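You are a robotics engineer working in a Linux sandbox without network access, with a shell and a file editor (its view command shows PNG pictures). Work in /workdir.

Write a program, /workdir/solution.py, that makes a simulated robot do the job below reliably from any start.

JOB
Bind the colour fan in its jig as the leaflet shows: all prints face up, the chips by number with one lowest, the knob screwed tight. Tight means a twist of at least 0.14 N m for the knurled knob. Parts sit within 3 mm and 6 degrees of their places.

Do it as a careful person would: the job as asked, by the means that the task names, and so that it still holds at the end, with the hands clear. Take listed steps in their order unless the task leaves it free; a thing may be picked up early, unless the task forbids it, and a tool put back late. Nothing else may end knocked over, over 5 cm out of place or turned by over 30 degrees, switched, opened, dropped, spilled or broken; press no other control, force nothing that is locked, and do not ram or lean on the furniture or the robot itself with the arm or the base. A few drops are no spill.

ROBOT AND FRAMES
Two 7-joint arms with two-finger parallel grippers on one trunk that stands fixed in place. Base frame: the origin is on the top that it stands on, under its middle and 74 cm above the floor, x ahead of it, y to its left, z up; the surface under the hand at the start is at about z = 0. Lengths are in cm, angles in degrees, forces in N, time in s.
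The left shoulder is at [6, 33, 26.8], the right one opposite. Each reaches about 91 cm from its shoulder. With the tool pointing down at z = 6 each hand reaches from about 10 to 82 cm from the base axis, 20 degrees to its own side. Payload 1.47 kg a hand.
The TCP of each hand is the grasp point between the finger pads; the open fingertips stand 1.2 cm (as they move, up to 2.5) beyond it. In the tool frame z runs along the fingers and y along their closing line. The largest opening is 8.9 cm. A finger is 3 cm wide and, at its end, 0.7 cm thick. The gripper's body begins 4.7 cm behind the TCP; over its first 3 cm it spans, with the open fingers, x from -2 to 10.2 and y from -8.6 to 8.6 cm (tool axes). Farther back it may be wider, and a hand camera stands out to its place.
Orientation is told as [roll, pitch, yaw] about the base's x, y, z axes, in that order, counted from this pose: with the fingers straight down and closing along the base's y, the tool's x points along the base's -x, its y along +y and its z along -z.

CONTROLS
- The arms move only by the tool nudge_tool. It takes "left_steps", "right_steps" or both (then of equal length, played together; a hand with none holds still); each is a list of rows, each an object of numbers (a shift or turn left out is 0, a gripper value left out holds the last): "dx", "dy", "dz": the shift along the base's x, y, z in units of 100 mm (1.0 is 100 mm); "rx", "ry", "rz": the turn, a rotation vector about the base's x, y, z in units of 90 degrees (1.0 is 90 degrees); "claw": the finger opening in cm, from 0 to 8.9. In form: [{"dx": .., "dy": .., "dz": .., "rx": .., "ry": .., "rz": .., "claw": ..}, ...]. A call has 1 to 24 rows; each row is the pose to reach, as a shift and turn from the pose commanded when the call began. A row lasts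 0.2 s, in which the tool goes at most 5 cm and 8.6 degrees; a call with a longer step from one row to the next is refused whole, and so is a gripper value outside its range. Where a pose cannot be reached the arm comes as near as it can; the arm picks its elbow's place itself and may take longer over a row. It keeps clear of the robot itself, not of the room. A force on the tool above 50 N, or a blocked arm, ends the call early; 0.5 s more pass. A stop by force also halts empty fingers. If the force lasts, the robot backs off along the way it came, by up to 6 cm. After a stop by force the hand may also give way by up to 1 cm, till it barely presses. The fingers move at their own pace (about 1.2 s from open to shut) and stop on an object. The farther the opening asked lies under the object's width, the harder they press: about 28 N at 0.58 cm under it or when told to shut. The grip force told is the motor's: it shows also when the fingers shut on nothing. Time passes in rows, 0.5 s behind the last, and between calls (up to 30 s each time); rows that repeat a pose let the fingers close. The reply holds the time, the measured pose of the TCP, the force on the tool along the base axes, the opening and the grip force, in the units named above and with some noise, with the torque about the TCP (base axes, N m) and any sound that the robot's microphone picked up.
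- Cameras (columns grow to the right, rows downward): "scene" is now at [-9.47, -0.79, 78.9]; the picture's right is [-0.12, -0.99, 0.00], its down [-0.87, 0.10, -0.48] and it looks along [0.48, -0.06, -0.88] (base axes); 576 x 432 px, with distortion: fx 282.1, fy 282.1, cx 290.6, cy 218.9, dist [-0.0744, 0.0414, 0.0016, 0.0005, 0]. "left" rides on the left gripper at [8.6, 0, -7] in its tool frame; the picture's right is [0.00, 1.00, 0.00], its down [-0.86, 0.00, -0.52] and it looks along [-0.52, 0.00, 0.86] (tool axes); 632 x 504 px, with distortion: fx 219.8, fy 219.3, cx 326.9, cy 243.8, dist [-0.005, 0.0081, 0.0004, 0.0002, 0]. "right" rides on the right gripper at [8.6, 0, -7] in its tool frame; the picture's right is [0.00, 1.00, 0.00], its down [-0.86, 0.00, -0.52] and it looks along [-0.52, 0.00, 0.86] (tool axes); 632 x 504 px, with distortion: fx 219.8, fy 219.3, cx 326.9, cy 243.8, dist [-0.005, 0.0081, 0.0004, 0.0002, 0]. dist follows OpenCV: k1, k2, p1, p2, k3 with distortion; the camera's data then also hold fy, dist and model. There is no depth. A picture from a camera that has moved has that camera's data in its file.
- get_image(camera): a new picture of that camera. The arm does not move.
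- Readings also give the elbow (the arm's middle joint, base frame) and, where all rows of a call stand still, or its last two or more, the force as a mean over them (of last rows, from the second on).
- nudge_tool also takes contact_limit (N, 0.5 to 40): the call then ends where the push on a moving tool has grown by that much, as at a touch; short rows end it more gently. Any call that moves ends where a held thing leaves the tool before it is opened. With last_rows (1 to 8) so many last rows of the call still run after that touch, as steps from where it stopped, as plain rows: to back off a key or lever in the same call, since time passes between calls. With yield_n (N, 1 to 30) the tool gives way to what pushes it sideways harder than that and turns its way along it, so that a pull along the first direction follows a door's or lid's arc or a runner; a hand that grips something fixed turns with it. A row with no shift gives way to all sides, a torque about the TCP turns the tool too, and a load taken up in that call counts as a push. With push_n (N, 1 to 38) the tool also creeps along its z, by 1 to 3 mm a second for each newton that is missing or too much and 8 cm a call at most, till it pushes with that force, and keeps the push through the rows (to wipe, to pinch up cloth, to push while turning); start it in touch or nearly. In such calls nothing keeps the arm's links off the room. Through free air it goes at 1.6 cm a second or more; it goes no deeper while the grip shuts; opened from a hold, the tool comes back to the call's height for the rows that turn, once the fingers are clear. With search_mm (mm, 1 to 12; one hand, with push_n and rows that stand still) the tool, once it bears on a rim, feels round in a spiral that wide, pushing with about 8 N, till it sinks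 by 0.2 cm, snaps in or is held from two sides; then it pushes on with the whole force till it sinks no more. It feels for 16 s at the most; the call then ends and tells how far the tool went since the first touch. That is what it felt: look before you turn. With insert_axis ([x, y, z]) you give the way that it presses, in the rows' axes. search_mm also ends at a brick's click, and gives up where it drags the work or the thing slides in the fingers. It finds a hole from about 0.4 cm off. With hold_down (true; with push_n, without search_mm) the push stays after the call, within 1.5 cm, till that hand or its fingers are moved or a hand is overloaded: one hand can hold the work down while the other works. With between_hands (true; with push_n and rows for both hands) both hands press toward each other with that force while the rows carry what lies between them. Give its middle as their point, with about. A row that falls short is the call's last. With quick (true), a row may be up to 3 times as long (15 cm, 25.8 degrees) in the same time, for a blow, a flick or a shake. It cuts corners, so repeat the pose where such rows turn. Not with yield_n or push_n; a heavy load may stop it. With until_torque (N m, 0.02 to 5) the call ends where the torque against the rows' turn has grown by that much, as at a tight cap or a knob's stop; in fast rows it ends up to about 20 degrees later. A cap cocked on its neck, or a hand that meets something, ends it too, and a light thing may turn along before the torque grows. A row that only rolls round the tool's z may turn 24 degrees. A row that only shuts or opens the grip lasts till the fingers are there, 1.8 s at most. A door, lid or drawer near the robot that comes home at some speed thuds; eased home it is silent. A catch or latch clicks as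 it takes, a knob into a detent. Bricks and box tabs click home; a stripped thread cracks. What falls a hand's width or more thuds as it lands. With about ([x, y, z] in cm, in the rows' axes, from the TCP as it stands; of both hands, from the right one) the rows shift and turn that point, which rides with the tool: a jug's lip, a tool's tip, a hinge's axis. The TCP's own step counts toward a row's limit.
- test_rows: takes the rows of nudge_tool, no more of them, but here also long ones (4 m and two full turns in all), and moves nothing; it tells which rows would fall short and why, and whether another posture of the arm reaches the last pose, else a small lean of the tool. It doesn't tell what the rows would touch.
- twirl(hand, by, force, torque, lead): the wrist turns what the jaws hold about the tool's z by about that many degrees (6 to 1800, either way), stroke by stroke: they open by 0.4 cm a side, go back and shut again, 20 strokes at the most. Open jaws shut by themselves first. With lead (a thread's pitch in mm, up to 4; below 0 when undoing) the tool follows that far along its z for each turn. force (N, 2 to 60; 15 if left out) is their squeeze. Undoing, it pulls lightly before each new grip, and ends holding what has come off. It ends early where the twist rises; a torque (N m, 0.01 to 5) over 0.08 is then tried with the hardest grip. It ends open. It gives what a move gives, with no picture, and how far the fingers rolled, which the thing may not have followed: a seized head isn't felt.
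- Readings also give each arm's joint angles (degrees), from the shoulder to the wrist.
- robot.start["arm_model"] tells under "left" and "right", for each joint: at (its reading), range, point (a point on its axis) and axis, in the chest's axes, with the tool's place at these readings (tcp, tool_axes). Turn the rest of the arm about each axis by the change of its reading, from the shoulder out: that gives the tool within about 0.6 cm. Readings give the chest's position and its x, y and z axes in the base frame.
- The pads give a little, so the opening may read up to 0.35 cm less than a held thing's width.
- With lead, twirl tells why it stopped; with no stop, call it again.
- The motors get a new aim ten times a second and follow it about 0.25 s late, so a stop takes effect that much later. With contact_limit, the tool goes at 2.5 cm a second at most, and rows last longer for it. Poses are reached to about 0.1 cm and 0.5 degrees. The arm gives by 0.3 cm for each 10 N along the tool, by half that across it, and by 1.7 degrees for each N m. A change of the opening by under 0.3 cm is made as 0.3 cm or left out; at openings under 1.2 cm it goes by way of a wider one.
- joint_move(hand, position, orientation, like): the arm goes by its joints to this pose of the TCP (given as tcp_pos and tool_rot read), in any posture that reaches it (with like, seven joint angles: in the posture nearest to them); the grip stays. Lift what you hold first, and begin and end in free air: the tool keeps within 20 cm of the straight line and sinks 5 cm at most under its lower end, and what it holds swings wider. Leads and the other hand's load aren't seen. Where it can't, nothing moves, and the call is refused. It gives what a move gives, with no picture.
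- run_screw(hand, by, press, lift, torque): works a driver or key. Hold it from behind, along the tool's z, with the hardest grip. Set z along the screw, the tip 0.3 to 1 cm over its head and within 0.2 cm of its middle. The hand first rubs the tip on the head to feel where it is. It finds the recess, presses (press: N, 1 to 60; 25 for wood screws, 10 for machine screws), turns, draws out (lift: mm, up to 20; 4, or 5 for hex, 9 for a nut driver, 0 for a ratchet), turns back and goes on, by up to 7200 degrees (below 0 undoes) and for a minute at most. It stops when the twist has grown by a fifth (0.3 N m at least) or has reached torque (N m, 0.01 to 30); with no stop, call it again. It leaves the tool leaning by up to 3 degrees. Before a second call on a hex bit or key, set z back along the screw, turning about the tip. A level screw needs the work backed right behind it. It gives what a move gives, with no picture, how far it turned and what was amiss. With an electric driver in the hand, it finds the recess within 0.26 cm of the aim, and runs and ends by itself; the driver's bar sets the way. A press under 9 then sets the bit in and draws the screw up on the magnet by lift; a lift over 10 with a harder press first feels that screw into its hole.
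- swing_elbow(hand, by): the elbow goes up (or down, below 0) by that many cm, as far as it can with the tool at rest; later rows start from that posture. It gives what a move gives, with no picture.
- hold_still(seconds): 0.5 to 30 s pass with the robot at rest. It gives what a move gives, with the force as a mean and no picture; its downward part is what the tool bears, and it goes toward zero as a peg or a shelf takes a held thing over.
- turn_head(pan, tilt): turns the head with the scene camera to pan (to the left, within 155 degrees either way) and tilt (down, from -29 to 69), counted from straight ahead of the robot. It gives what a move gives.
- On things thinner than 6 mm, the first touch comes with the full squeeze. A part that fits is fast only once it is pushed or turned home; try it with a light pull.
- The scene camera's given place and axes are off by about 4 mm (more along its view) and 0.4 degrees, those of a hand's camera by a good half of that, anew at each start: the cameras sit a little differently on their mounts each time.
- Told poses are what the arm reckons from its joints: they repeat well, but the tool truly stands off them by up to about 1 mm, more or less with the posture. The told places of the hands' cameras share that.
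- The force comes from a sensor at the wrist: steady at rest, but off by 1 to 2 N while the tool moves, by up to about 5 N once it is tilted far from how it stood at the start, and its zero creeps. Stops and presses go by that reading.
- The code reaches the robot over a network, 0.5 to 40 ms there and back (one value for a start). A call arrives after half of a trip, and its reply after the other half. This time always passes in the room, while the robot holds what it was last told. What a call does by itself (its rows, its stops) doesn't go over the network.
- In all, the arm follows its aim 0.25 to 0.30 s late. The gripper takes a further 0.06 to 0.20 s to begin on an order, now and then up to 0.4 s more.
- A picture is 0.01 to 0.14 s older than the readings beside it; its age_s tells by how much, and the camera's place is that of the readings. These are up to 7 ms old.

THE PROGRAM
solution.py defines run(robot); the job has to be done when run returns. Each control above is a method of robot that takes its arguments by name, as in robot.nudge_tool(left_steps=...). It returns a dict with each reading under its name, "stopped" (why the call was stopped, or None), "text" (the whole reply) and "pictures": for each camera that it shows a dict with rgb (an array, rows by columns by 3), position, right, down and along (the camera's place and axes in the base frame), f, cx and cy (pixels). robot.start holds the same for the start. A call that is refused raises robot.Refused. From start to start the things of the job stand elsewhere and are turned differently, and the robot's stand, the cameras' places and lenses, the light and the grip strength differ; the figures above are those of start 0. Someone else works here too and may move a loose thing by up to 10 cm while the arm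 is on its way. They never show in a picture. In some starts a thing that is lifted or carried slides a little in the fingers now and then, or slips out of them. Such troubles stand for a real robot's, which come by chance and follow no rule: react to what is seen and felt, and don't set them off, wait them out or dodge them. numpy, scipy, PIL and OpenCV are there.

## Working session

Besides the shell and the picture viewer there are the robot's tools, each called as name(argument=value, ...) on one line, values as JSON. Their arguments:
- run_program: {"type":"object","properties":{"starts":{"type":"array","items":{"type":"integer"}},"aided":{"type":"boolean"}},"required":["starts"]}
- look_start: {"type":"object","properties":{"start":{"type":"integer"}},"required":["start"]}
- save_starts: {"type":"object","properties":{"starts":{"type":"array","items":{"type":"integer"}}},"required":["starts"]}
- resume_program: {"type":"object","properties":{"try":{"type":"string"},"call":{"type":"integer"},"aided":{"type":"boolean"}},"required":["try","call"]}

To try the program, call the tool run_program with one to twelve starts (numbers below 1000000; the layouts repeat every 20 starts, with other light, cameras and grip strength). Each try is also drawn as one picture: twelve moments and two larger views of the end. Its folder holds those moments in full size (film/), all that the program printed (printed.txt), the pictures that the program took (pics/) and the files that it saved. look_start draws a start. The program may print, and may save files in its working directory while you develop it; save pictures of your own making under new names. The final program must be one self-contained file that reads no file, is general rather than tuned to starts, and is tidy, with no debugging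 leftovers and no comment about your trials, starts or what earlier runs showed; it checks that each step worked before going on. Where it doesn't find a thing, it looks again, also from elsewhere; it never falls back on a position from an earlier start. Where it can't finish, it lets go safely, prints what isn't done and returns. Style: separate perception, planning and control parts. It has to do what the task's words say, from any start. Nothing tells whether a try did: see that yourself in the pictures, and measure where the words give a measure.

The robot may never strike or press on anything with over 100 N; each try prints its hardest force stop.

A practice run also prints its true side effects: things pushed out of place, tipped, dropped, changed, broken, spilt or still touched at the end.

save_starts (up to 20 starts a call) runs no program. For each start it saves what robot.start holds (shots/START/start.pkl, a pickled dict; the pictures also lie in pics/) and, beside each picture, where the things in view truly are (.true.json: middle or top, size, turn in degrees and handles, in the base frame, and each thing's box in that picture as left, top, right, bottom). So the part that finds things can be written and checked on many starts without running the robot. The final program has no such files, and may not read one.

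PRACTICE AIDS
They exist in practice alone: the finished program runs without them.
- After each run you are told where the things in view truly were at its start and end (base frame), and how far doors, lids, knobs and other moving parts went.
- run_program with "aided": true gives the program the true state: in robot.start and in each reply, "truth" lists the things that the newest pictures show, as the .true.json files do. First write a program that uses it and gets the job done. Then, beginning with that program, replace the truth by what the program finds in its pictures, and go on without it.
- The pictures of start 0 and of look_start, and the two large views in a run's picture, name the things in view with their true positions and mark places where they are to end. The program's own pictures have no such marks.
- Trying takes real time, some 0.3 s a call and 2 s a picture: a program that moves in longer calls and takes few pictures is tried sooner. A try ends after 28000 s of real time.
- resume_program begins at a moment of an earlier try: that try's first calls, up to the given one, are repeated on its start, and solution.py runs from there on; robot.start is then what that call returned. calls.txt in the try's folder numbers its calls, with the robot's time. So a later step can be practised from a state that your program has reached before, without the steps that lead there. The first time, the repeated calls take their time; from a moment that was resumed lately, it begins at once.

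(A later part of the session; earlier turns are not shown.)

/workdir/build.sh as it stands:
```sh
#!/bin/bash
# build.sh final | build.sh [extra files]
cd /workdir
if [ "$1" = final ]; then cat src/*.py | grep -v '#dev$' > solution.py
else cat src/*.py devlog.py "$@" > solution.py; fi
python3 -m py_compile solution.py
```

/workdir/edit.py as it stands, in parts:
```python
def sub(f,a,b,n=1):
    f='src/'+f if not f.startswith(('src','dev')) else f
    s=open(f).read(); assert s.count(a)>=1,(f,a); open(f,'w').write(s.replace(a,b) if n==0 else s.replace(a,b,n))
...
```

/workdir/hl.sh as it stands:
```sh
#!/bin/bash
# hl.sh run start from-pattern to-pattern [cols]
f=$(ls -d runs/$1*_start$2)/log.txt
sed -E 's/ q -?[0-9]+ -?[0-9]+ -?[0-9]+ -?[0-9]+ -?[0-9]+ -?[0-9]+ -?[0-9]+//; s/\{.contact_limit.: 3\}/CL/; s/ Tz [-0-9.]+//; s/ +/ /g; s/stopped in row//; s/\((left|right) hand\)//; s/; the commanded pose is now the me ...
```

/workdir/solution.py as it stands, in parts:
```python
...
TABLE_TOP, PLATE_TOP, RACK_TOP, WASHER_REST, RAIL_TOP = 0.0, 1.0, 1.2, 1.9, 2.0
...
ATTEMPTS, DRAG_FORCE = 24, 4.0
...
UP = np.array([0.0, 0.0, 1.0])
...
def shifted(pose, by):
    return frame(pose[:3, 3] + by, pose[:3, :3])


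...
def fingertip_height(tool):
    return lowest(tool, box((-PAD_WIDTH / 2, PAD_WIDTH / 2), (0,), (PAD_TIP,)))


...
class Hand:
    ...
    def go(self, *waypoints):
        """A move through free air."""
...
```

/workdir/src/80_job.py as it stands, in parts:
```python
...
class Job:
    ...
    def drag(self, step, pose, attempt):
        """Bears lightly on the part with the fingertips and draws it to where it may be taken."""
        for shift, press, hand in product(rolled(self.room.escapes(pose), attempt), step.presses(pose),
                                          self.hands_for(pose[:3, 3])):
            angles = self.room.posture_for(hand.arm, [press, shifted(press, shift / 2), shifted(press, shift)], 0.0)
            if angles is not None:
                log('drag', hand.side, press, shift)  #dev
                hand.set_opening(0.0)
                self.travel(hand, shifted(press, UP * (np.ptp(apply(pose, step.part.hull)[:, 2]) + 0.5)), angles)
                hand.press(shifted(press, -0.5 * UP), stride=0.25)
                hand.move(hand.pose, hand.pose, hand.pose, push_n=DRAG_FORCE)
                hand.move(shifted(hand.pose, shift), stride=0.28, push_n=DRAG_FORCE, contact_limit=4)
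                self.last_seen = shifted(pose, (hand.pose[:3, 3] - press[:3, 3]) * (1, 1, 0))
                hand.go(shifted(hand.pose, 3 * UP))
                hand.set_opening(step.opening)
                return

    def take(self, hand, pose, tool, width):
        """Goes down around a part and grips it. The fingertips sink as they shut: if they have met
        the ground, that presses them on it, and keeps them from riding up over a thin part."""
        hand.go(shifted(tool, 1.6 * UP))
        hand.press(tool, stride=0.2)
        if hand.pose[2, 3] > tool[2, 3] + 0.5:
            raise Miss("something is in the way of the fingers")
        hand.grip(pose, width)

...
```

```bash
cd /workdir; grep -l "slipped\|not seen in the fingers" runs/*/printed.txt runs/*/log.txt 2>/dev/null | head -30; grep -h MISHAP runs/01[4-9]*/log.txt runs/020*/log.txt | sort | uniq -c | sort -rn | head -40; ls runs
```

```text
runs/016_start2/printed.txt
runs/018_start13/printed.txt
runs/019_start11/printed.txt
runs/019_start26/printed.txt
runs/019_start4/printed.txt
runs/020_start12/printed.txt
runs/020_start14/printed.txt
runs/020_start15/printed.txt
runs/020_start16/printed.txt
runs/020_start18/printed.txt
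runs/020_start19/printed.txt
runs/016_start2/log.txt
runs/018_start13/log.txt
runs/019_start11/log.txt
runs/019_start26/log.txt
runs/019_start4/log.txt
runs/020_start12/log.txt
runs/020_start14/log.txt
runs/020_start15/log.txt
runs/020_start16/log.txt
runs/020_start18/log.txt
runs/020_start19/log.txt
     31 MISHAP chip 8 it is not seen in the fingers
     14 MISHAP knob the knob is not where it was seen
     14 MISHAP chip 7 the fingers did not get hold of it
     10 MISHAP post it does not go down in its place
      8 MISHAP knob the right hand fell short of its place
      8 MISHAP chip 4 the fingers did not get hold of it
      6 MISHAP chip 8 the fingers did not get hold of it
      5 MISHAP chip 3 it is not seen in the fingers
      4 MISHAP chip 3 the fingers did not get hold of it
      4 MISHAP chip 2 the fingers did not get hold of it
      3 MISHAP chip 3 something is in the way of the fingers
      3 MISHAP chip 2 the chip 2 is not where it was seen
      2 MISHAP knob something is in the way of the fingers
      2 MISHAP chip 7 it slipped out of the fingers
      2 MISHAP chip 6 it slipped out of the fingers
      2 MISHAP chip 5 the fingers did not get hold of it
      2 MISHAP chip 5 it slipped out of the fingers
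      2 MISHAP chip 12 the fingers did not get hold of it
      2 MISHAP back cover the fingers did not get hold of it
      1 MISHAP chip 9 the fingers did not get hold of it
      1 MISHAP chip 9 the chip 9 is not where it was seen
      1 MISHAP chip 9 it slipped out of the fingers
      1 MISHAP chip 8 the chip 8 is not where it was seen
      1 MISHAP chip 7 the chip 7 is not where it was seen
      1 MISHAP chip 3 it slipped out of the fingers
      1 MISHAP chip 1 it slipped out of the fingers
002_start1
003_start0
004_start0
005_start1
005_start10
005_start12
005_start16
005_start17
005_start3
005_start6
005_start7
005_start9
006_start0
006_start16
006_start18
008_start0
009_start0
010_start0
011_start0
012_start0
013_start0
014_start0
015_start0
015_start3
016_start1
016_start2
016_start6
016_start7
017_start1
018_start13
018_start26
018_start37
018_start9
019_start10
019_start11
019_start26
019_start4
019_start5
019_start8
020_start12
020_start14
020_start15
020_start16
020_start18
020_start19
021_start12
022_start12
023_start12
024_start0
024_start13
024_start2
024_start3
```

```bash
cd /workdir; cat edit.py; python3 - <<'E'
from edit import *
sub('src/80_job.py',"push_n=DRAG_FORCE, contact_limit=4)","push_n=DRAG_FORCE, contact_limit=2.2 * DRAG_FORCE)")
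sub('src/80_job.py',"hand.go(shifted(tool, 1.6 * UP))\n","hand.go(shifted(tool, UP * max(1.6, RAIL_TOP + 0.8 - fingertip_height(tool))))\n")
E
./build.sh; grep -c CHAOS solution.py
```

```text
def sub(f,a,b,n=1):
    f='src/'+f if not f.startswith(('src','dev')) else f
    s=open(f).read(); assert s.count(a)>=1,(f,a); open(f,'w').write(s.replace(a,b) if n==0 else s.replace(a,b,n))
def cut(f,a,b,new):
    f='src/'+f if not f.startswith(('src','dev')) else f
    s=open(f).read(); i=s.index(a); j=s.index(b,i+1) if b else len(s); open(f,'w').write(s[:i]+new+s[j:])
0
```

run_program(starts=[11,12,15,19,1,3,7,17])

```text
start 11: the program ran to its end; ended at 752 s after 401 calls; force stops 0; side effects: none; picture: runs/025_start11/film.png
truly, at the start (base frame, cm): binding post middle [41.1, -28.9, 3.9], turned -88.0 degrees; back cover middle [39.3, 36.9, 2.2], turned -88.0 degrees; red chip middle [28.9, -16.1, 2.1], turned -88.0 degrees; orange chip middle [25.6, 23.1, 2.1], turned -88.0 degrees; yellow chip middle [43.1, -15.7, 2.1], turned -88.0 degrees; green chip middle [40.1, 17.1, 2.1], turned -88.0 degrees; teal chip middle [25.1, 36.3, 2.1], turned -88.0 degrees; blue chip middle [29.4, -29.3, 2.1], turned -88.0 degrees; purple chip middle [39.5, 30.3, 2.1], turned -88.0 degrees; pink chip middle [28.7, -9.6, 2.1], turned -88.0 degrees; brown chip middle [25.9, 16.5, 2.1], turned -88.0 degrees; grey chip middle [42.9, -9.1, 2.1], turned -88.0 degrees; silver chip middle [25.4, 29.7, 2.1], turned -88.0 degrees; white chip middle [39.8, 23.7, 2.1], turned -88.0 degrees; title cover middle [29.2, -22.7, 2.2], turned -88.0 degrees; nylon washer middle [40.4, -22.6, 2.1], turned -88.0 degrees
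truly, at the end (base frame, cm): binding post middle [26.7, 4.0, 4.2], turned -92.0 degrees; back cover middle [30.6, 4.0, 2.1], turned -90.0 degrees; red chip middle [30.7, 4.1, 2.4], turned -90.0 degrees; orange chip middle [30.7, 4.0, 2.6], turned -90.0 degrees; yellow chip middle [30.7, 4.0, 2.9], turned -90.0 degrees; green chip middle [30.7, 4.0, 3.1], turned -90.0 degrees; teal chip middle [30.8, 4.0, 3.4], turned -90.0 degrees; blue chip middle [30.7, 4.0, 3.6], turned -90.0 degrees; purple chip middle [30.7, 4.1, 3.8], turned -90.0 degrees; pink chip middle [30.7, 4.0, 4.1], turned -90.0 degrees; brown chip middle [30.7, 4.0, 4.3], turned -90.0 degrees; grey chip middle [30.7, 4.0, 4.6], turned -90.0 degrees; silver chip middle [30.7, 4.0, 4.8], turned -90.0 degrees; white chip middle [30.7, 4.0, 5.1], turned -90.0 degrees; title cover middle [30.7, 4.0, 5.3], turned -91.0 degrees; nylon washer middle [26.7, 4.0, 5.7], turned -88.0 degrees
chip 1: it slipped out of the fingers
The fan is bound and the knob is tight.
cpu 46 calls 401 looks 84

start 12: the program ran to its end; ended at 741 s after 393 calls; force stops 0; side effects: none; picture: runs/025_start12/film.png
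truly, at the start (base frame, cm): binding post middle [30.3, -37.7, 3.9], turned -166.0 degrees; back cover middle [37.8, 27.5, 2.2], turned -99.0 degrees; red chip middle [22.1, -25.2, 2.1], turned -88.0 degrees; orange chip middle [21.6, 16.8, 2.1], turned -99.0 degrees; yellow chip middle [36.3, -24.7, 2.1], turned -88.0 degrees; green chip middle [34.5, 8.0, 2.1], turned -99.0 degrees; teal chip middle [23.8, 29.8, 2.1], turned -99.0 degrees; blue chip middle [22.6, -38.3, 2.1], turned -88.0 degrees; purple chip middle [36.7, 21.0, 2.1], turned -99.0 degrees; pink chip middle [21.9, -18.6, 2.1], turned -88.0 degrees; brown chip middle [20.5, 10.3, 2.1], turned -99.0 degrees; grey chip middle [36.1, -18.1, 2.1], turned -88.0 degrees; silver chip middle [22.7, 23.3, 2.1], turned -99.0 degrees; white chip middle [35.6, 14.5, 2.1], turned -99.0 degrees; title cover middle [22.4, -31.7, 2.2], turned -88.0 degrees; nylon washer middle [33.6, -31.6, 2.1], turned -88.0 degrees
truly, at the end (base frame, cm): binding post middle [21.7, -6.0, 4.2], turned 177.0 degrees; back cover middle [25.6, -6.0, 2.1], turned -90.0 degrees; red chip middle [25.6, -6.1, 2.4], turned -90.0 degrees; orange chip middle [25.6, -5.9, 2.6], turned -90.0 degrees; yellow chip middle [25.7, -6.0, 2.9], turned -90.0 degrees; green chip middle [25.7, -6.0, 3.1], turned -90.0 degrees; teal chip middle [25.7, -6.0, 3.4], turned -90.0 degrees; blue chip middle [25.7, -6.1, 3.6], turned -90.0 degrees; purple chip middle [25.7, -6.0, 3.8], turned -90.0 degrees; pink chip middle [25.7, -6.0, 4.1], turned -90.0 degrees; brown chip middle [25.7, -5.9, 4.3], turned -89.0 degrees; grey chip middle [25.7, -6.0, 4.6], turned -90.0 degrees; silver chip middle [25.7, -5.9, 4.8], turned -89.0 degrees; white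 chip middle [25.7, -6.0, 5.1], turned -89.0 degrees; title cover middle [25.7, -6.0, 5.3], turned -90.0 degrees; nylon washer middle [21.7, -6.0, 5.7], turned -88.0 degrees
The fan is bound and the knob is tight.
cpu 45 calls 393 looks 81

start 15: the program ran to its end; ended at 719 s after 370 calls; force stops 0; side effects: none; picture: runs/025_start15/film.png
truly, at the start (base frame, cm): binding post middle [34.0, -34.4, 3.9], turned -99.0 degrees; back cover middle [35.5, 31.6, 2.2], turned -90.0 degrees; red chip middle [24.3, -20.2, 2.1], turned -90.0 degrees; orange chip middle [21.4, 18.3, 2.1], turned -90.0 degrees; yellow chip middle [38.5, -20.2, 2.1], turned -90.0 degrees; green chip middle [35.6, 11.8, 2.1], turned -90.0 degrees; teal chip middle [21.3, 31.5, 2.1], turned -90.0 degrees; blue chip middle [24.3, -33.4, 2.1], turned -90.0 degrees; purple chip middle [35.5, 25.0, 2.1], turned -90.0 degrees; pink chip middle [24.3, -13.6, 2.1], turned -90.0 degrees; brown chip middle [21.4, 11.7, 2.1], turned -90.0 degrees; grey chip middle [38.5, -13.6, 2.1], turned -90.0 degrees; silver chip middle [21.3, 24.9, 2.1], turned -90.0 degrees; white chip middle [35.6, 18.4, 2.1], turned -90.0 degrees; title cover middle [24.3, -26.8, 2.2], turned -90.0 degrees; nylon washer middle [35.5, -27.0, 2.1], turned -90.0 degrees
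truly, at the end (base frame, cm): binding post middle [21.7, -1.0, 4.2], turned -93.0 degrees; back cover middle [25.7, -1.0, 2.1], turned -90.0 degrees; red chip middle [25.7, -1.0, 2.4], turned -90.0 degrees; orange chip middle [25.7, -1.0, 2.6], turned -90.0 degrees; yellow chip middle [25.7, -1.0, 2.9], turned -91.0 degrees; green chip middle [25.7, -1.1, 3.1], turned -90.0 degrees; teal chip middle [25.7, -1.0, 3.4], turned -90.0 degrees; blue chip middle [25.7, -1.0, 3.6], turned -90.0 degrees; purple chip middle [25.7, -1.0, 3.8], turned -90.0 degrees; pink chip middle [25.7, -1.0, 4.1], turned -90.0 degrees; brown chip middle [25.7, -1.0, 4.3], turned -90.0 degrees; grey chip middle [25.7, -1.0, 4.6], turned -90.0 degrees; silver chip middle [25.7, -1.0, 4.8], turned -90.0 degrees; white chip middle [25.7, -1.0, 5.1], turned -90.0 degrees; title cover middle [25.7, -1.0, 5.3], turned -90.0 degrees; nylon washer middle [21.7, -1.0, 5.7], turned -91.0 degrees
The fan is bound and the knob is tight.
cpu 51 calls 370 looks 78

start 19: the program ran to its end; ended at 689 s after 358 calls; force stops 0; side effects: none; picture: runs/025_start19/film.png
truly, at the start (base frame, cm): binding post middle [30.1, -32.2, 3.9], turned -107.0 degrees; back cover middle [37.2, 34.5, 2.2], turned -87.0 degrees; red chip middle [21.7, -20.3, 2.1], turned -88.0 degrees; orange chip middle [23.7, 20.6, 2.1], turned -87.0 degrees; yellow chip middle [35.9, -19.8, 2.1], turned -88.0 degrees; green chip middle [38.2, 14.7, 2.1], turned -87.0 degrees; teal chip middle [23.0, 33.8, 2.1], turned -87.0 degrees; blue chip middle [22.2, -33.5, 2.1], turned -88.0 degrees; purple chip middle [37.5, 27.9, 2.1], turned -87.0 degrees; pink chip middle [21.4, -13.7, 2.1],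 turned -88.0 degrees; brown chip middle [24.0, 14.0, 2.1], turned -87.0 degrees; grey chip middle [35.6, -13.2, 2.1], turned -88.0 degrees; silver chip middle [23.3, 27.2, 2.1], turned -87.0 degrees; white chip middle [37.9, 21.3, 2.1], turned -87.0 degrees; title cover middle [21.9, -26.9, 2.2], turned -88.0 degrees; nylon washer middle [33.1, -26.7, 2.1], turned -88.0 degrees
truly, at the end (base frame, cm): binding post middle [21.7, -1.0, 4.2], turned -92.0 degrees; back cover middle [25.7, -1.0, 2.1], turned -90.0 degrees; red chip middle [25.7, -1.0, 2.4], turned -90.0 degrees; orange chip middle [25.7, -1.0, 2.6], turned -90.0 degrees; yellow chip middle [25.7, -1.0, 2.9], turned -90.0 degrees; green chip middle [25.7, -1.0, 3.1], turned -90.0 degrees; teal chip middle [25.7, -1.0, 3.4], turned -90.0 degrees; blue chip middle [25.7, -1.0, 3.6], turned -90.0 degrees; purple chip middle [25.7, -1.0, 3.8], turned -90.0 degrees; pink chip middle [25.7, -1.0, 4.1], turned -90.0 degrees; brown chip middle [25.7, -1.0, 4.3], turned -90.0 degrees; grey chip middle [25.7, -1.0, 4.6], turned -90.0 degrees; silver chip middle [25.7, -1.0, 4.8], turned -90.0 degrees; white chip middle [25.7, -1.0, 5.1], turned -90.0 degrees; title cover middle [25.7, -1.0, 5.3], turned -90.0 degrees; nylon washer middle [21.7, -1.0, 5.7], turned -87.0 degrees
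The fan is bound and the knob is tight.
cpu 42 calls 358 looks 74

start 1: the program ran to its end; ended at 798 s after 445 calls; force stops 0; side effects: none; picture: runs/025_start1/film.png
truly, at the start (base frame, cm): binding post middle [36.2, -28.5, 3.9], turned -90.0 degrees; back cover middle [38.2, 40.8, 2.2], turned -92.0 degrees; red chip middle [24.4, -15.4, 2.1], turned -90.0 degrees; orange chip middle [23.4, 28.2, 2.1], turned -92.0 degrees; yellow chip middle [38.6, -15.3, 2.1], turned -90.0 degrees; green chip middle [37.4, 21.0, 2.1], turned -92.0 degrees; teal chip middle [24.0, 41.4, 2.1], turned -92.0 degrees; blue chip middle [24.5, -28.6, 2.1], turned -90.0 degrees; purple chip middle [37.9, 34.2, 2.1], turned -92.0 degrees; pink chip middle [24.4, -8.8, 2.1], turned -90.0 degrees; brown chip middle [23.2, 21.6, 2.1], turned -92.0 degrees; grey chip middle [38.6, -8.7, 2.1], turned -90.0 degrees; silver chip middle [23.7, 34.8, 2.1], turned -92.0 degrees; white chip middle [37.6, 27.6, 2.1], turned -92.0 degrees; title cover middle [24.5, -22.0, 2.2], turned -90.0 degrees; nylon washer middle [35.7, -22.1, 2.1], turned -90.0 degrees
truly, at the end (base frame, cm): binding post middle [21.7, 4.0, 4.2], turned -92.0 degrees; back cover middle [25.7, 4.0, 2.1], turned -90.0 degrees; red chip middle [25.7, 4.0, 2.4], turned -90.0 degrees; orange chip middle [25.7, 4.0, 2.6], turned -90.0 degrees; yellow chip middle [25.7, 4.0, 2.9], turned -90.0 degrees; green chip middle [25.7, 3.9, 3.1], turned -90.0 degrees; teal chip middle [25.7, 4.0, 3.4], turned -90.0 degrees; blue chip middle [25.7, 4.0, 3.6], turned -90.0 degrees; purple chip middle [25.7, 4.0, 3.8], turned -90.0 degrees; pink chip middle [25.7, 4.0, 4.1], turned -90.0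 degrees; brown chip middle [25.7, 4.1, 4.3], turned -90.0 degrees; grey chip middle [25.7, 4.0, 4.6], turned -90.0 degrees; silver chip middle [25.7, 4.0, 4.8], turned -90.0 degrees; white chip middle [25.7, 4.0, 5.1], turned -90.0 degrees; title cover middle [25.7, 4.1, 5.3], turned -90.0 degrees; nylon washer middle [21.7, 4.0, 5.7], turned -90.0 degrees
The fan is bound and the knob is tight.
cpu 49 calls 445 looks 93

start 3: the program ran to its end; ended at 767 s after 404 calls; force stops 0; side effects: none; picture: runs/025_start3/film.png
truly, at the start (base frame, cm): binding post middle [41.0, -28.4, 3.9], turned -90.0 degrees; back cover middle [38.7, 37.5, 2.2], turned -86.0 degrees; red chip middle [29.3, -15.2, 2.1], turned -90.0 degrees; orange chip middle [25.3, 23.4, 2.1], turned -86.0 degrees; yellow chip middle [43.5, -15.2, 2.1], turned -90.0 degrees; green chip middle [39.9, 17.7, 2.1], turned -86.0 degrees; teal chip middle [24.5, 36.6, 2.1], turned -86.0 degrees; blue chip middle [29.3, -28.4, 2.1], turned -90.0 degrees; purple chip middle [39.1, 30.9, 2.1], turned -86.0 degrees; pink chip middle [29.3, -8.6, 2.1], turned -90.0 degrees; brown chip middle [25.8, 16.8, 2.1], turned -86.0 degrees; grey chip middle [43.5, -8.6, 2.1], turned -90.0 degrees; silver chip middle [24.9, 30.0, 2.1], turned -86.0 degrees; white chip middle [39.5, 24.3, 2.1], turned -86.0 degrees; title cover middle [29.3, -21.8, 2.2], turned -90.0 degrees; nylon washer middle [40.5, -22.0, 2.1], turned -90.0 degrees
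truly, at the end (base frame, cm): binding post middle [26.7, 4.0, 4.2], turned -92.0 degrees; back cover middle [30.7, 3.9, 2.1], turned -90.0 degrees; red chip middle [30.7, 4.1, 2.4], turned -90.0 degrees; orange chip middle [30.7, 3.9, 2.6], turned -90.0 degrees; yellow chip middle [30.7, 4.0, 2.9], turned -91.0 degrees; green chip middle [30.7, 3.9, 3.1], turned -90.0 degrees; teal chip middle [30.7, 4.0, 3.4], turned -90.0 degrees; blue chip middle [30.7, 4.0, 3.6], turned -90.0 degrees; purple chip middle [30.7, 4.0, 3.8], turned -90.0 degrees; pink chip middle [30.7, 4.0, 4.1], turned -90.0 degrees; brown chip middle [30.7, 4.0, 4.3], turned -90.0 degrees; grey chip middle [30.7, 4.0, 4.6], turned -90.0 degrees; silver chip middle [30.7, 4.0, 4.8], turned -90.0 degrees; white chip middle [30.7, 4.0, 5.1], turned -89.0 degrees; title cover middle [30.7, 4.0, 5.3], turned -90.0 degrees; nylon washer middle [26.7, 4.0, 5.7], turned -91.0 degrees
knob: it slipped out of the fingers
The fan is bound and the knob is tight.
cpu 46 calls 404 looks 82

start 7: the program ran to its end; ended at 762 s after 388 calls; force stops 0; side effects: none; picture: runs/025_start7/film.png
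truly, at the start (base frame, cm): binding post middle [28.9, -24.6, 3.9], turned -107.0 degrees; back cover middle [41.0, 38.6, 2.2], turned -82.0 degrees; red chip middle [23.4, -14.6, 2.1], turned -103.0 degrees; orange chip middle [28.7, 23.6, 2.1], turned -82.0 degrees; yellow chip middle [37.2, -17.7, 2.1], turned -103.0 degrees; green chip middle [43.6, 18.9, 2.1], turned -82.0 degrees; teal chip middle [26.9, 36.7, 2.1], turned -82.0 degrees; blue chip middle [20.5, -27.5, 2.1], turned -103.0 degrees; purple chip middle [41.9, 32.0, 2.1], turned -82.0 degrees; pink chip middle [24.8, -8.2, 2.1], turned -103.0 degrees; brown chip middle [29.5, 17.1, 2.1], turned -82.0 degrees; grey chip middle [38.6, -11.3, 2.1], turned -103.0 degrees; silver chip middle [27.8, 30.2, 2.1], turned -82.0 degrees; white chip middle [42.7, 25.5, 2.1], turned -82.0 degrees; title cover middle [21.9, -21.1, 2.2], turned -103.0 degrees; nylon washer middle [32.8, -23.7, 2.1], turned -103.0 degrees
truly, at the end (base frame, cm): binding post middle [26.7, 4.0, 4.2], turned -92.0 degrees; back cover middle [30.7, 4.0, 2.1], turned -90.0 degrees; red chip middle [30.7, 3.9, 2.4], turned -90.0 degrees; orange chip middle [30.7, 4.0, 2.6], turned -90.0 degrees; yellow chip middle [30.7, 3.9, 2.9], turned -90.0 degrees; green chip middle [30.7, 4.0, 3.1], turned -90.0 degrees; teal chip middle [30.7, 4.0, 3.4], turned -90.0 degrees; blue chip middle [30.7, 4.0, 3.6], turned -90.0 degrees; purple chip middle [30.7, 4.0, 3.8], turned -90.0 degrees; pink chip middle [30.7, 4.0, 4.1], turned -90.0 degrees; brown chip middle [30.7, 4.0, 4.3], turned -90.0 degrees; grey chip middle [30.7, 4.0, 4.6], turned -90.0 degrees; silver chip middle [30.7, 4.0, 4.8], turned -90.0 degrees; white chip middle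 [30.7, 4.0, 5.1], turned -90.0 degrees; title cover middle [30.7, 4.0, 5.3], turned -90.0 degrees; nylon washer middle [26.7, 4.0, 5.7], turned -106.0 degrees
The fan is bound and the knob is tight.
cpu 65 calls 388 looks 81

start 17: the program ran to its end; ended at 916 s after 517 calls; force stops 0; side effects: none; picture: runs/025_start17/film.png
truly, at the start (base frame, cm): binding post middle [35.2, -33.9, 3.9], turned -93.0 degrees; back cover middle [37.2, 31.9, 2.2], turned -85.0 degrees; red chip middle [24.1, -20.2, 2.1], turned -93.0 degrees; orange chip middle [24.1, 17.6, 2.1], turned -85.0 degrees; yellow chip middle [38.3, -20.8, 2.1], turned -93.0 degrees; green chip middle [38.8, 12.2, 2.1], turned -85.0 degrees; teal chip middle [23.0, 30.7, 2.1], turned -85.0 degrees; blue chip middle [23.5, -33.3, 2.1], turned -93.0 degrees; purple chip middle [37.7, 25.3, 2.1], turned -85.0 degrees; pink chip middle [24.4, -13.6, 2.1], turned -93.0 degrees; brown chip middle [24.6, 11.0, 2.1], turned -85.0 degrees; grey chip middle [38.6, -14.2, 2.1], turned -93.0 degrees; silver chip middle [23.5, 24.1, 2.1], turned -85.0 degrees; white chip middle [38.2, 18.7, 2.1], turned -85.0 degrees; title cover middle [23.8, -26.7, 2.2], turned -93.0 degrees; nylon washer middle [35.0, -27.4, 2.1], turned -93.0 degrees
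truly, at the end (base frame, cm): binding post middle [26.7, -1.0, 4.2], turned -4.0 degrees; back cover middle [30.6, -1.0, 2.1], turned -90.0 degrees; red chip middle [30.7, -1.0, 2.4], turned -90.0 degrees; orange chip middle [30.7, -1.0, 2.6], turned -90.0 degrees; yellow chip middle [30.7, -1.0, 2.9], turned -90.0 degrees; green chip middle [30.7, -1.0, 3.1], turned -89.0 degrees; teal chip middle [30.7, -1.0, 3.4], turned -89.0 degrees; blue chip middle [30.7, -0.9, 3.6], turned -89.0 degrees; purple chip middle [30.7, -1.0, 3.8], turned -89.0 degrees; pink chip middle [30.7, -1.0, 4.1], turned -90.0 degrees; brown chip middle [30.7, -1.1, 4.3], turned -90.0 degrees; grey chip middle [30.7, -1.0, 4.6], turned -90.0 degrees; silver chip middle [30.7, -1.1, 4.8], turned -90.0 degrees; white chip middle [30.7, -1.1, 5.1], turned -90.0 degrees; title cover middle [30.7, -1.1, 5.3], turned -90.0 degrees; nylon washer middle [26.7, -1.1, 5.7], turned -92.0 degrees
post: it does not go down in its place
chip 2: it slipped out of the fingers
The fan is bound and the knob is tight.
cpu 56 calls 517 looks 107
```

```bash
cd /workdir; cp -r src src_bak25; python3 st.py 025 | cut -c1-170 | head -60; ./hl.sh 025 3 "====== knob" "zzz" 150 | grep -vE "look|joint" | head -50
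```

```text
025_start1 minq gauge:post=0.73 check:post=0.72
     post insert underside 1.99 short 0.49 (-0.03 0.04 1.99 | 0.1 0.0 -0.2)
     chip 2 insert underside 5.51 short 2.25 (0.03 -0.04 5.75 | 0.0 -0.1 -0.2)
025_start11 minq check:post=0.64 gauge:washer=0.62 check:washer=0.67
     post gauge (0.08 0.03 0.01 | 0.1 -3.8 0.6) 0.86
     post insert underside 1.94 short 0.44 (-0.03 0.01 1.94 | -0.3 0.1 -0.2)
     chip 1 #108 r nudge {'contact_limit': 3} t 142.3 31.11 4.06 5.01 | 0.5 0.5 179.7 STOP stopped in row 11 (right hand): the held thing left the tool; the commanded pos
     chip 7 insert underside 5.47 short 1.3 (-0.01 -0.02 5.71 | -0.1 -0.1 -0.2)
     chip 7 insert underside 5.43 short 1.26 (0.01 -0.02 5.67 | -0.1 -0.0 -0.2)
     chip 7 insert underside 6.99 short 2.8 (0.27 0.02 7.23 | -0.2 -0.0 0.3)
     chip 7 insert underside 6.21 short 1.99 (-0.20 -0.05 6.45 | -0.3 0.1 -0.1)
025_start12 minq check:post=0.70 gauge:washer=0.67
025_start15 minq check:washer=0.72
     chip 6 insert underside 5.5 short 1.25 (-0.01 0.03 5.74 | -0.1 -0.3 0.3)
025_start17 minq check:post=0.72 check:washer=0.72
     post gauge (0.31 -0.01 -0.02 | 0.3 1.4 -0.7) 0.78
     post insert underside 2.33 short 0.83 (0.03 0.05 2.33 | -0.2 0.2 0.4)
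     post insert underside 2.34 short 0.84 (-0.04 -0.03 2.34 | -0.3 0.0 -0.0)
     post insert underside 2.32 short 0.82 (0.09 0.04 2.32 | 0.2 -0.1 -0.1)
     post insert underside 2.33 short 0.83 (-0.10 0.06 2.33 | -0.3 0.1 -0.3)
     post gauge (-0.04 0.00 -0.01 | 0.4 4.5 0.4) 0.91
     post insert underside 2.4 short 0.9 (-0.02 0.10 2.40 | 0.1 0.0 -0.3)
     post insert underside 2.4 short 0.89 (-0.02 -0.16 2.40 | -0.1 -0.1 0.0)
     post insert underside 2.4 short 0.9 (0.11 0.10 2.40 | -0.2 -0.1 -0.3)
     post insert underside 2.41 short 0.91 (-0.14 -0.08 2.41 | -0.3 -0.1 -0.2)
     post insert underside 2.39 short 0.89 (0.14 -0.08 2.39 | 0.2 -0.0 -0.1)
     post insert underside 2.39 short 0.9 (-0.13 0.10 2.39 | -0.2 0.3 -0.2)
025_start19 minq check:post=0.58 gauge:washer=0.67
025_start3 minq check:post=0.64 check:strip=0.68 gauge:washer=0.68 check:washer=0.69 confirm:knob=0.74
     chip 1 gauge (-0.05 -0.00 -0.30 | 0.1 -0.7 0.0) 1.0
     knob #368 r nudge  t 550.2 41.86 3.93 10.55 | 0.3 0.0 -97.7 STOP stopped in row 5 (right hand): the held thing left the tool; the commanded pose is now the measured 
025_start7 minq check:post=0.66
========= knob
locate knob 6 (35.51 4.59 -1.29 | 66.5 -14.4 -12.6) 0.0
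locate knob 7 (44.78 -33.50 1.61 | 160.3 84.6 60.7) 0.78
 #323 r nudge t 480.4 26.56 4.01 14.06 | -0.1 0.6 179.3 F -0.3 0.5 -0.1 gap 3.72 0.0 
 #325 r nudge t 484.7 44.79 -33.36 9.1 | -0.1 -0.3 -114.7 F -0.1 0.7 0.3 gap 3.72 0.1 
 #327 r nudge t 485.9 44.83 -33.39 14.04 | 0.0 -0.3 -114.8 F -0.2 0.5 -0.3 gap 3.72 0.1 
 #329 r nudge t 490.5 44.72 -33.46 9.14 | 0.1 0.0 105.1 F 0.0 0.5 0.2 gap 3.72 0.1 
 #331 r nudge t 491.7 44.74 -33.52 14.0 | 0.0 0.0 105.1 F -0.4 0.5 0.3 gap 3.72 0.1 
 #333 r nudge t 495.0 44.8 -33.52 9.15 | 0.1 -0.1 175.1 F -0.1 0.3 0.4 gap 3.72 0.1 
inspect knob (44.78 -33.50 1.61 | 160.3 84.6 60.7) -> (44.76 -33.70 1.21 | 122.1 88.8 23.1) 0.79
fetch right (44.76 -33.70 1.21 | 122.1 88.8 23.1) take (44.53 -35.15 2.91 | 180.0 12.0 -99.0) leave (43.36 5.08 2.99 | -180.0 -58.0 -90.2)
 #335 r nudge t 496.7 44.79 -33.51 9.17 | 0.1 0.0 174.6 F 0.0 0.6 0.2 gap 3.99 0.1 
 #336 r nudge t 497.8 44.8 -33.52 14.0 | 0.1 0.0 174.6 F -0.2 0.7 0.3 gap 3.99 0.1 
 #338 r nudge t 501.2 44.48 -35.23 7.38 | 0.0 -11.9 81.0 F 0.1 0.5 0.4 gap 3.99 0.1 
confirm knob (44.76 -33.70 1.21 | 122.1 88.8 23.1) -> (44.73 -33.69 1.21 | 7.3 79.5 -95.2) 0.74
 #340 r nudge t 502.3 44.42 -35.08 5.56 | -0.1 -11.9 77.8 F 0.0 0.1 -0.1 gap 3.99 0.1 
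 #341 r nudge CL t 505.8 44.46 -35.12 2.96 | -0.3 -12.3 77.3 F 0.0 0.4 0.1 gap 3.99 0.2 
 #342 r nudge t 507.9 44.46 -35.14 2.95 | 0.2 -12.6 77.2 F -0.3 0.3 0.3 gap 2.4 16.4 
 #343 r nudge t 512.4 43.33 5.01 4.01 | -0.4 58.3 89.6 F -0.5 0.6 -0.4 gap 2.4 16.2 
 #344 r nudge CL t 515.3 43.26 5.02 2.91 | 0.3 58.1 90.2 F -0.5 0.7 0.4 gap 2.4 17.0 STOP  12 : TOUCH 
 #345 r nudge t 516.7 43.26 5.02 2.9 | 0.3 58.0 90.2 F -0.5 0.8 0.0 gap 3.93 0.1 
 #346 r nudge t 517.8 43.26 5.04 7.9 | 0.3 58.0 90.2 F -0.4 0.8 0.1 gap 3.93 0.0 
 #347 r nudge t 519.0 43.24 5.03 14.03 | 0.3 58.0 90.2 F -0.2 0.7 -0.1 gap 3.93 0.1 
 #348 r nudge t 520.9 37.24 5.03 24.01 | 0.3 58.0 90.2 F -0.1 0.4 0.0 gap 3.93 0.1 
 #351 r nudge t 526.8 43.28 3.88 8.73 | 0.1 0.2 -114.7 F -0.7 0.8 0.2 gap 3.93 0.0 
 #353 r nudge t 528.0 43.29 3.85 14.01 | 0.1 0.2 -114.8 F -0.3 0.6 -0.2 gap 3.93 0.0 
 #355 r nudge t 532.6 43.23 3.81 8.67 | -0.1 0.1 104.9 F -0.6 0.5 0.2 gap 3.93 0.1 
 #357 r nudge t 533.9 43.24 3.8 14.03 | -0.1 0.1 104.9 F -0.1 0.4 0.2 gap 3.93 0.1 
 #359 r nudge t 537.1 43.28 3.85 8.7 | 0.0 -0.1 175.0 F -0.3 0.6 0.2 gap 3.93 0.0 
inspect knob (43.25 3.86 0.94 | 0.1 20.0 -88.8) -> (43.26 3.94 0.76 | -2.3 -2.0 -89.0) 0.83
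fetch right (43.26 3.94 0.68 | 0.0 0.0 90.0) take (43.26 3.94 2.75 | 180.0 0.0 90.0) leave (26.65 4.03 9.23 | 180.0 0.0 -0.2)
 #361 r nudge t 538.6 43.28 3.85 14.02 | -0.1 -0.1 175.0 F -0.3 0.7 0.1 gap 3.93 0.1 
 #363 r nudge t 542.4 43.21 3.92 7.3 | 0.1 -0.3 -90.3 F 0.1 0.6 -0.4 gap 3.93 0.0 
confirm knob (43.26 3.94 0.68 | 0.0 0.0 90.0) -> (43.25 3.92 0.68 | -0.0 0.0 90.0) 0.84
 #365 r nudge t 543.4 43.27 3.89 5.28 | -0.2 0.0 -89.8 F -0.2 0.9 0.1 gap 3.93 0.0 
 #366 r nudge CL t 546.7 43.26 3.93 2.79 | -0.2 0.0 -89.8 F -0.2 0.5 0.1 gap 3.93 0.0 
 #367 r nudge t 548.8 43.21 3.98 2.81 | 0.3 0.1 -90.1 F 0.4 0.1 0.3 gap 2.4 16.4 
 #368 r nudge t 550.2 41.86 3.93 10.55 | 0.3 0.0 -97.7 F -0.3 0.2 0.1 gap 1.83 0.1 STOP  5 : the held thing left the tool 
MISHAP knob it slipped out of the fingers
 #369 r nudge t 551.6 41.85 3.93 10.54 | 0.3 0.0 -97.7 F -0.2 0.8 0.1 gap 3.57 0.1 
 #370 r nudge t 552.5 41.85 3.92 14.05 | 0.3 0.0 -97.7 F -0.3 0.6 -0.1 gap 3.57 0.0 
 #372 r nudge t 554.7 42.32 3.81 9.5 | -0.3 -0.2 -114.7 F -0.2 0.8 0.4 gap 3.57 0.0 
 #374 r nudge t 555.9 42.35 3.9 13.95 | -0.3 -0.1 -114.7 F -0.4 0.6 0.1 gap 3.57 0.1 
 #376 r nudge t 560.6 42.36 3.92 9.56 | 0.2 0.1 105.0 F -0.4 0.4 -0.5 gap 3.57 0.0 
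 #378 r nudge t 561.8 42.4 3.87 13.98 | 0.1 0.1 105.0 F -0.1 0.7 0.0 gap 3.57 0.1 
 #380 r nudge t 565.0 42.36 3.84 9.57 | -0.2 -0.2 175.3 F -0.1 0.3 -0.2 gap 3.57 0.1 
inspect knob (42.39 3.89 2.00 | 0.0 0.1 85.3) -> (43.72 3.84 0.81 | 0.8 0.7 179.7) 0.84
fetch right (43.72 3.84 0.68 | 0.0 0.0 -45.0) take (43.72 3.84 2.75 | 180.0 0.0 -45.0) leave (26.65 4.03 9.23 | 180.0 0.0 -0.2)
 #382 r nudge t 566.4 42.37 3.84 9.59 | -0.3 -0.2 175.3 F 0.1 0.5 0.1 gap 3.84 0.1 
 #383 r nudge t 567.5 42.41 3.89 14.01 | -0.3 -0.1 175.3 F 0.0 0.6 0.2 gap 3.84 0.2 
```

View /workdir/runs/025_start17/film.png

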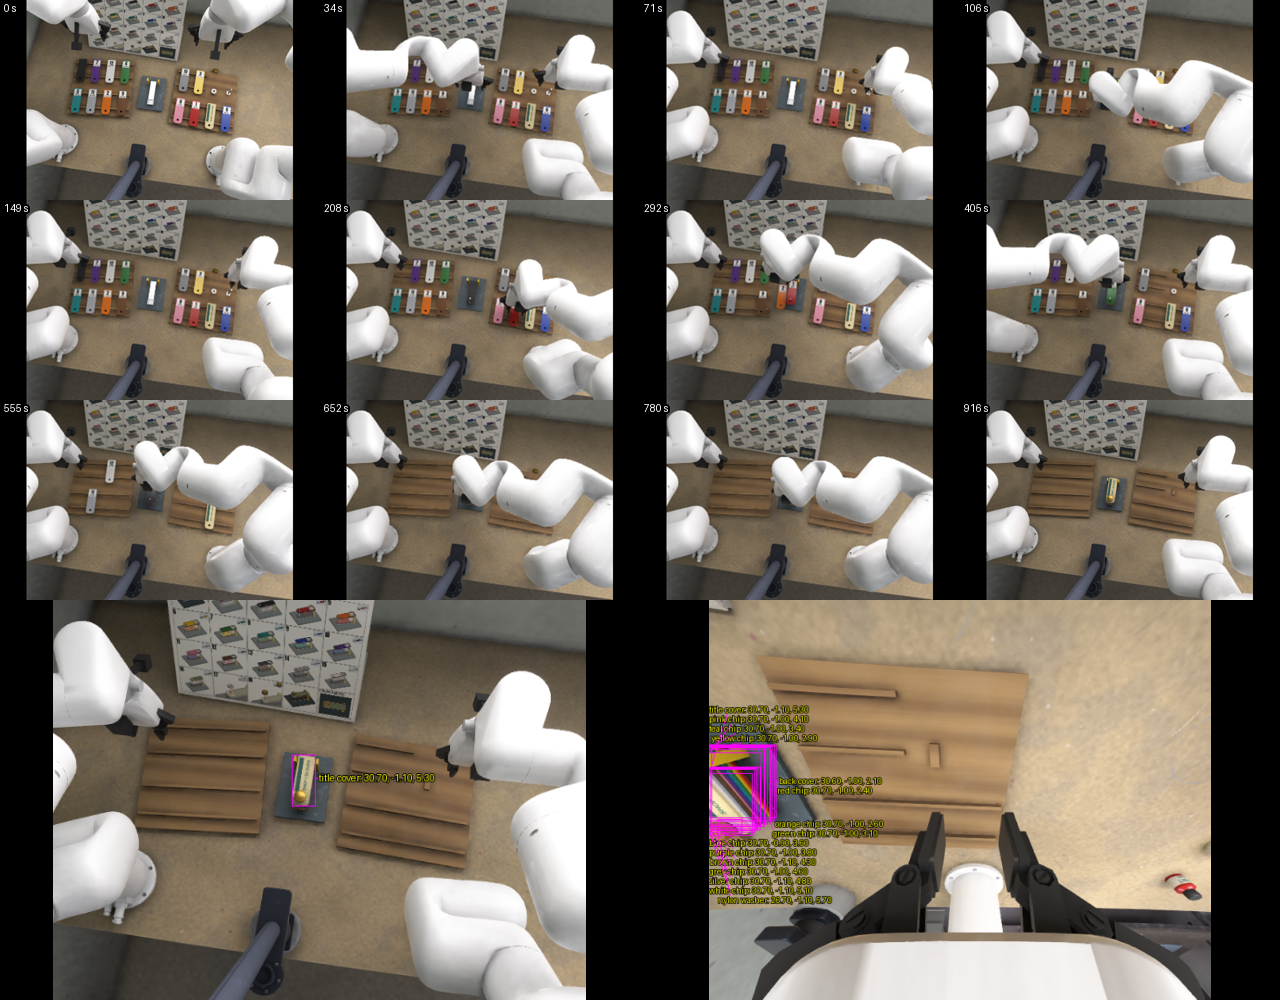

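```bash
cd /workdir; ./hl.sh 025 11 "====== chip 7" "====== chip 8" 160 | grep -vE "look|joint" | sed -n 7,40p; echo; ./hl.sh 025 17 "====== post" "====== back" 150 | grep -vE "joint" | sed -n 14,36p
```

```text
 #196 r nudge t 290.5 31.02 4.02 14.01 | 0.4 0.3 -179.8 F 0.6 -0.2 -0.4 gap 5.12 0.1 
 #199 l nudge t 294.8 39.79 30.43 8.62 | -0.1 -0.1 -177.6 F 0.3 -0.1 -0.7 gap 5.12 0.0 
confirm chip 7 (39.37 30.41 2.24 | 0.0 0.0 2.3) -> (39.38 30.41 2.24 | 0.0 0.0 2.3) 0.93
 #201 l nudge t 295.8 39.88 30.43 5.8 | 0.4 0.0 -177.7 F 0.3 -0.1 -0.7 gap 5.12 0.1 
 #202 l nudge CL t 298.4 39.89 30.43 4.12 | -0.1 0.0 -177.7 F 0.0 0.0 -0.2 gap 5.12 0.0 
 #203 l nudge t 299.7 39.9 30.44 4.18 | -0.1 0.0 -177.7 F 0.2 0.0 -0.4 gap 3.6 18.3 
 #204 l nudge t 302.7 31.06 4.12 9.78 | -0.1 0.1 179.9 F -0.1 -0.2 -0.7 gap 3.6 18.1 
gauge (-0.03 0.11 0.00 | 0.0 0.5 -0.3) 0.89
 #206 l nudge t 303.8 31.02 4.03 9.53 | -0.1 0.6 179.9 F 0.3 -0.1 -0.6 gap 3.6 17.9 
 #207 l nudge CL t 307.7 30.99 3.94 7.8 | 0.0 0.6 179.9 F 0.1 0.0 -0.8 gap 3.6 18.8 
 #208 l nudge CL t 308.7 31.02 3.95 7.66 | 0.0 0.6 179.9 F 0.3 -0.2 -0.7 gap 3.6 18.3 STOP  2 : TOUCH 
insert underside 5.47 short 1.3 (-0.01 -0.02 5.71 | -0.1 -0.1 -0.2)
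 #209 l nudge t 309.7 31.0 4.02 8.36 | 0.0 0.6 179.9 F 0.1 0.0 -0.6 gap 3.6 18.6 
 #210 l nudge t 310.7 31.04 3.91 9.8 | -0.5 0.7 -179.6 F 0.0 0.1 -1.2 gap 3.6 18.2 
gauge (0.00 0.04 -0.00 | -0.0 0.0 0.0) 0.9
 #212 l nudge t 311.7 31.02 3.98 9.46 | 0.0 0.6 179.9 F 0.3 -0.2 -0.9 gap 3.6 17.9 
 #213 l nudge CL t 315.7 31.0 3.92 7.87 | 0.0 0.6 179.9 F -0.1 0.2 -0.8 gap 3.6 17.9 
 #214 l nudge CL t 316.8 31.03 3.92 7.62 | 0.0 0.6 179.9 F 0.1 0.2 -0.7 gap 3.6 18.2 STOP  3 : TOUCH 
insert underside 5.43 short 1.26 (0.01 -0.02 5.67 | -0.1 -0.0 -0.2)
 #215 l nudge t 317.7 31.09 3.94 8.39 | 0.0 0.7 179.9 F 0.3 0.0 -0.8 gap 3.6 18.9 
 #216 l nudge t 318.7 31.02 3.98 9.79 | -0.1 0.2 179.9 F 0.0 0.3 -0.8 gap 3.6 18.0 
gauge (0.00 -0.03 0.02 | -0.1 0.0 -0.0) 0.9
 #218 l nudge t 319.7 31.15 3.94 9.51 | 0.0 0.7 -179.6 F 0.1 -0.1 -0.5 gap 3.6 18.2 
 #219 l nudge CL t 321.5 31.29 4.02 9.16 | 0.0 0.6 -179.6 F 0.3 0.3 0.0 gap 3.6 18.5 STOP  6 : TOUCH 
insert underside 6.99 short 2.8 (0.27 0.02 7.23 | -0.2 -0.0 0.3)
 #220 l nudge t 322.4 31.28 4.04 9.83 | 0.0 0.7 -179.6 F 0.3 0.0 -0.9 gap 3.6 17.8 
 #221 l nudge t 323.4 31.03 3.92 9.82 | -0.5 0.7 179.9 F 0.2 0.1 -0.5 gap 3.6 18.5 
gauge (0.00 0.01 0.02 | -0.1 0.1 0.1) 0.88
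 #223 l nudge t 324.5 30.76 4.0 9.44 | 0.0 0.7 179.9 F 0.3 0.0 -0.7 gap 3.6 18.8 
 #224 l nudge CL t 327.7 30.82 3.92 8.35 | 0.0 0.6 179.9 F 0.4 0.1 -0.8 gap 3.6 18.8 STOP  14 : TOUCH 
insert underside 6.21 short 1.99 (-0.20 -0.05 6.45 | -0.3 0.1 -0.1)
 #225 l nudge t 328.7 30.82 3.97 9.06 | 0.0 0.7 179.9 F 0.3 0.0 -1.1 gap 3.6 18.6 
 #226 l nudge t 329.7 31.03 3.88 9.79 | -0.5 0.7 -179.6 F 0.2 0.1 -1.1 gap 3.6 18.4 
gauge (0.01 0.06 -0.01 | -0.0 -0.0 0.0) 0.89

 #60 r nudge t 68.1 35.16 -33.91 13.97 | 0.0 0.0 174.9 F 0.2 0.1 0.0 gap 3.0 0.1 
 #62 r nudge t 69.9 35.06 -33.84 10.7 | 0.0 -0.1 178.3 F -0.1 0.0 0.2 gap 3.0 0.1 
 #63 look right v018 
confirm post (35.11 -33.83 1.20 | 0.0 0.0 -1.9) -> (35.07 -33.84 1.20 | 0.0 0.0 -2.0) 0.86
 #64 r nudge t 70.9 35.08 -33.85 7.85 | 0.0 -0.1 178.3 F 0.5 -0.3 0.1 gap 3.0 0.0 
 #65 r nudge CL t 73.4 35.05 -33.87 6.13 | 0.0 0.0 177.8 F 0.3 0.1 0.4 gap 3.0 0.1 
 #66 r nudge t 75.0 35.07 -33.86 6.14 | -0.1 0.5 177.8 F 0.2 -0.1 -0.2 gap 0.81 21.1 
 #67 r nudge t 78.6 26.57 -0.94 7.58 | 0.0 0.4 -180.0 F 0.4 0.0 0.1 gap 0.81 20.5 
 #68 look right v019 
gauge (0.31 -0.01 -0.02 | 0.3 1.4 -0.7) 0.78
 #69 r nudge t 79.6 26.04 -1.04 7.29 | 0.4 1.7 -178.8 F 0.2 0.1 0.0 gap 0.81 21.2 
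 #70 r nudge CL t 80.9 26.05 -0.94 7.28 | 0.4 1.7 -178.8 F 0.3 0.1 0.7 gap 0.81 20.8 STOP  4 : TOUCH 
insert underside 2.33 short 0.83 (0.03 0.05 2.33 | -0.2 0.2 0.4)
 #71 r nudge t 81.9 26.04 -1.0 7.99 | 0.4 1.7 -178.8 F 0.1 0.0 0.0 gap 0.81 20.7 
 #72 r nudge t 82.8 25.93 -1.01 7.56 | -0.2 2.1 -179.4 F 0.3 0.1 0.1 gap 0.81 21.2 
 #73 look right v020 
gauge (-0.04 -0.01 -0.00 | 0.0 0.4 -0.6) 0.87
 #74 r nudge t 83.8 26.09 -0.97 7.31 | 0.5 2.2 -178.6 F 0.1 0.3 0.1 gap 0.81 20.8 
 #75 r nudge CL t 85.0 25.98 -0.99 7.29 | 0.6 2.2 -178.6 F 0.0 0.1 0.7 gap 0.81 21.5 STOP  3 : TOUCH 
insert underside 2.34 short 0.84 (-0.04 -0.03 2.34 | -0.3 0.0 -0.0)
 #76 r nudge t 86.0 26.0 -1.0 7.99 | 0.5 2.2 -178.6 F 0.5 -0.1 -0.3 gap 0.81 21.7 
 #77 r nudge t 86.9 25.95 -1.0 7.58 | 0.6 2.2 -178.6 F 0.5 0.0 -0.1 gap 0.81 20.7 
 #78 look right v021 
```

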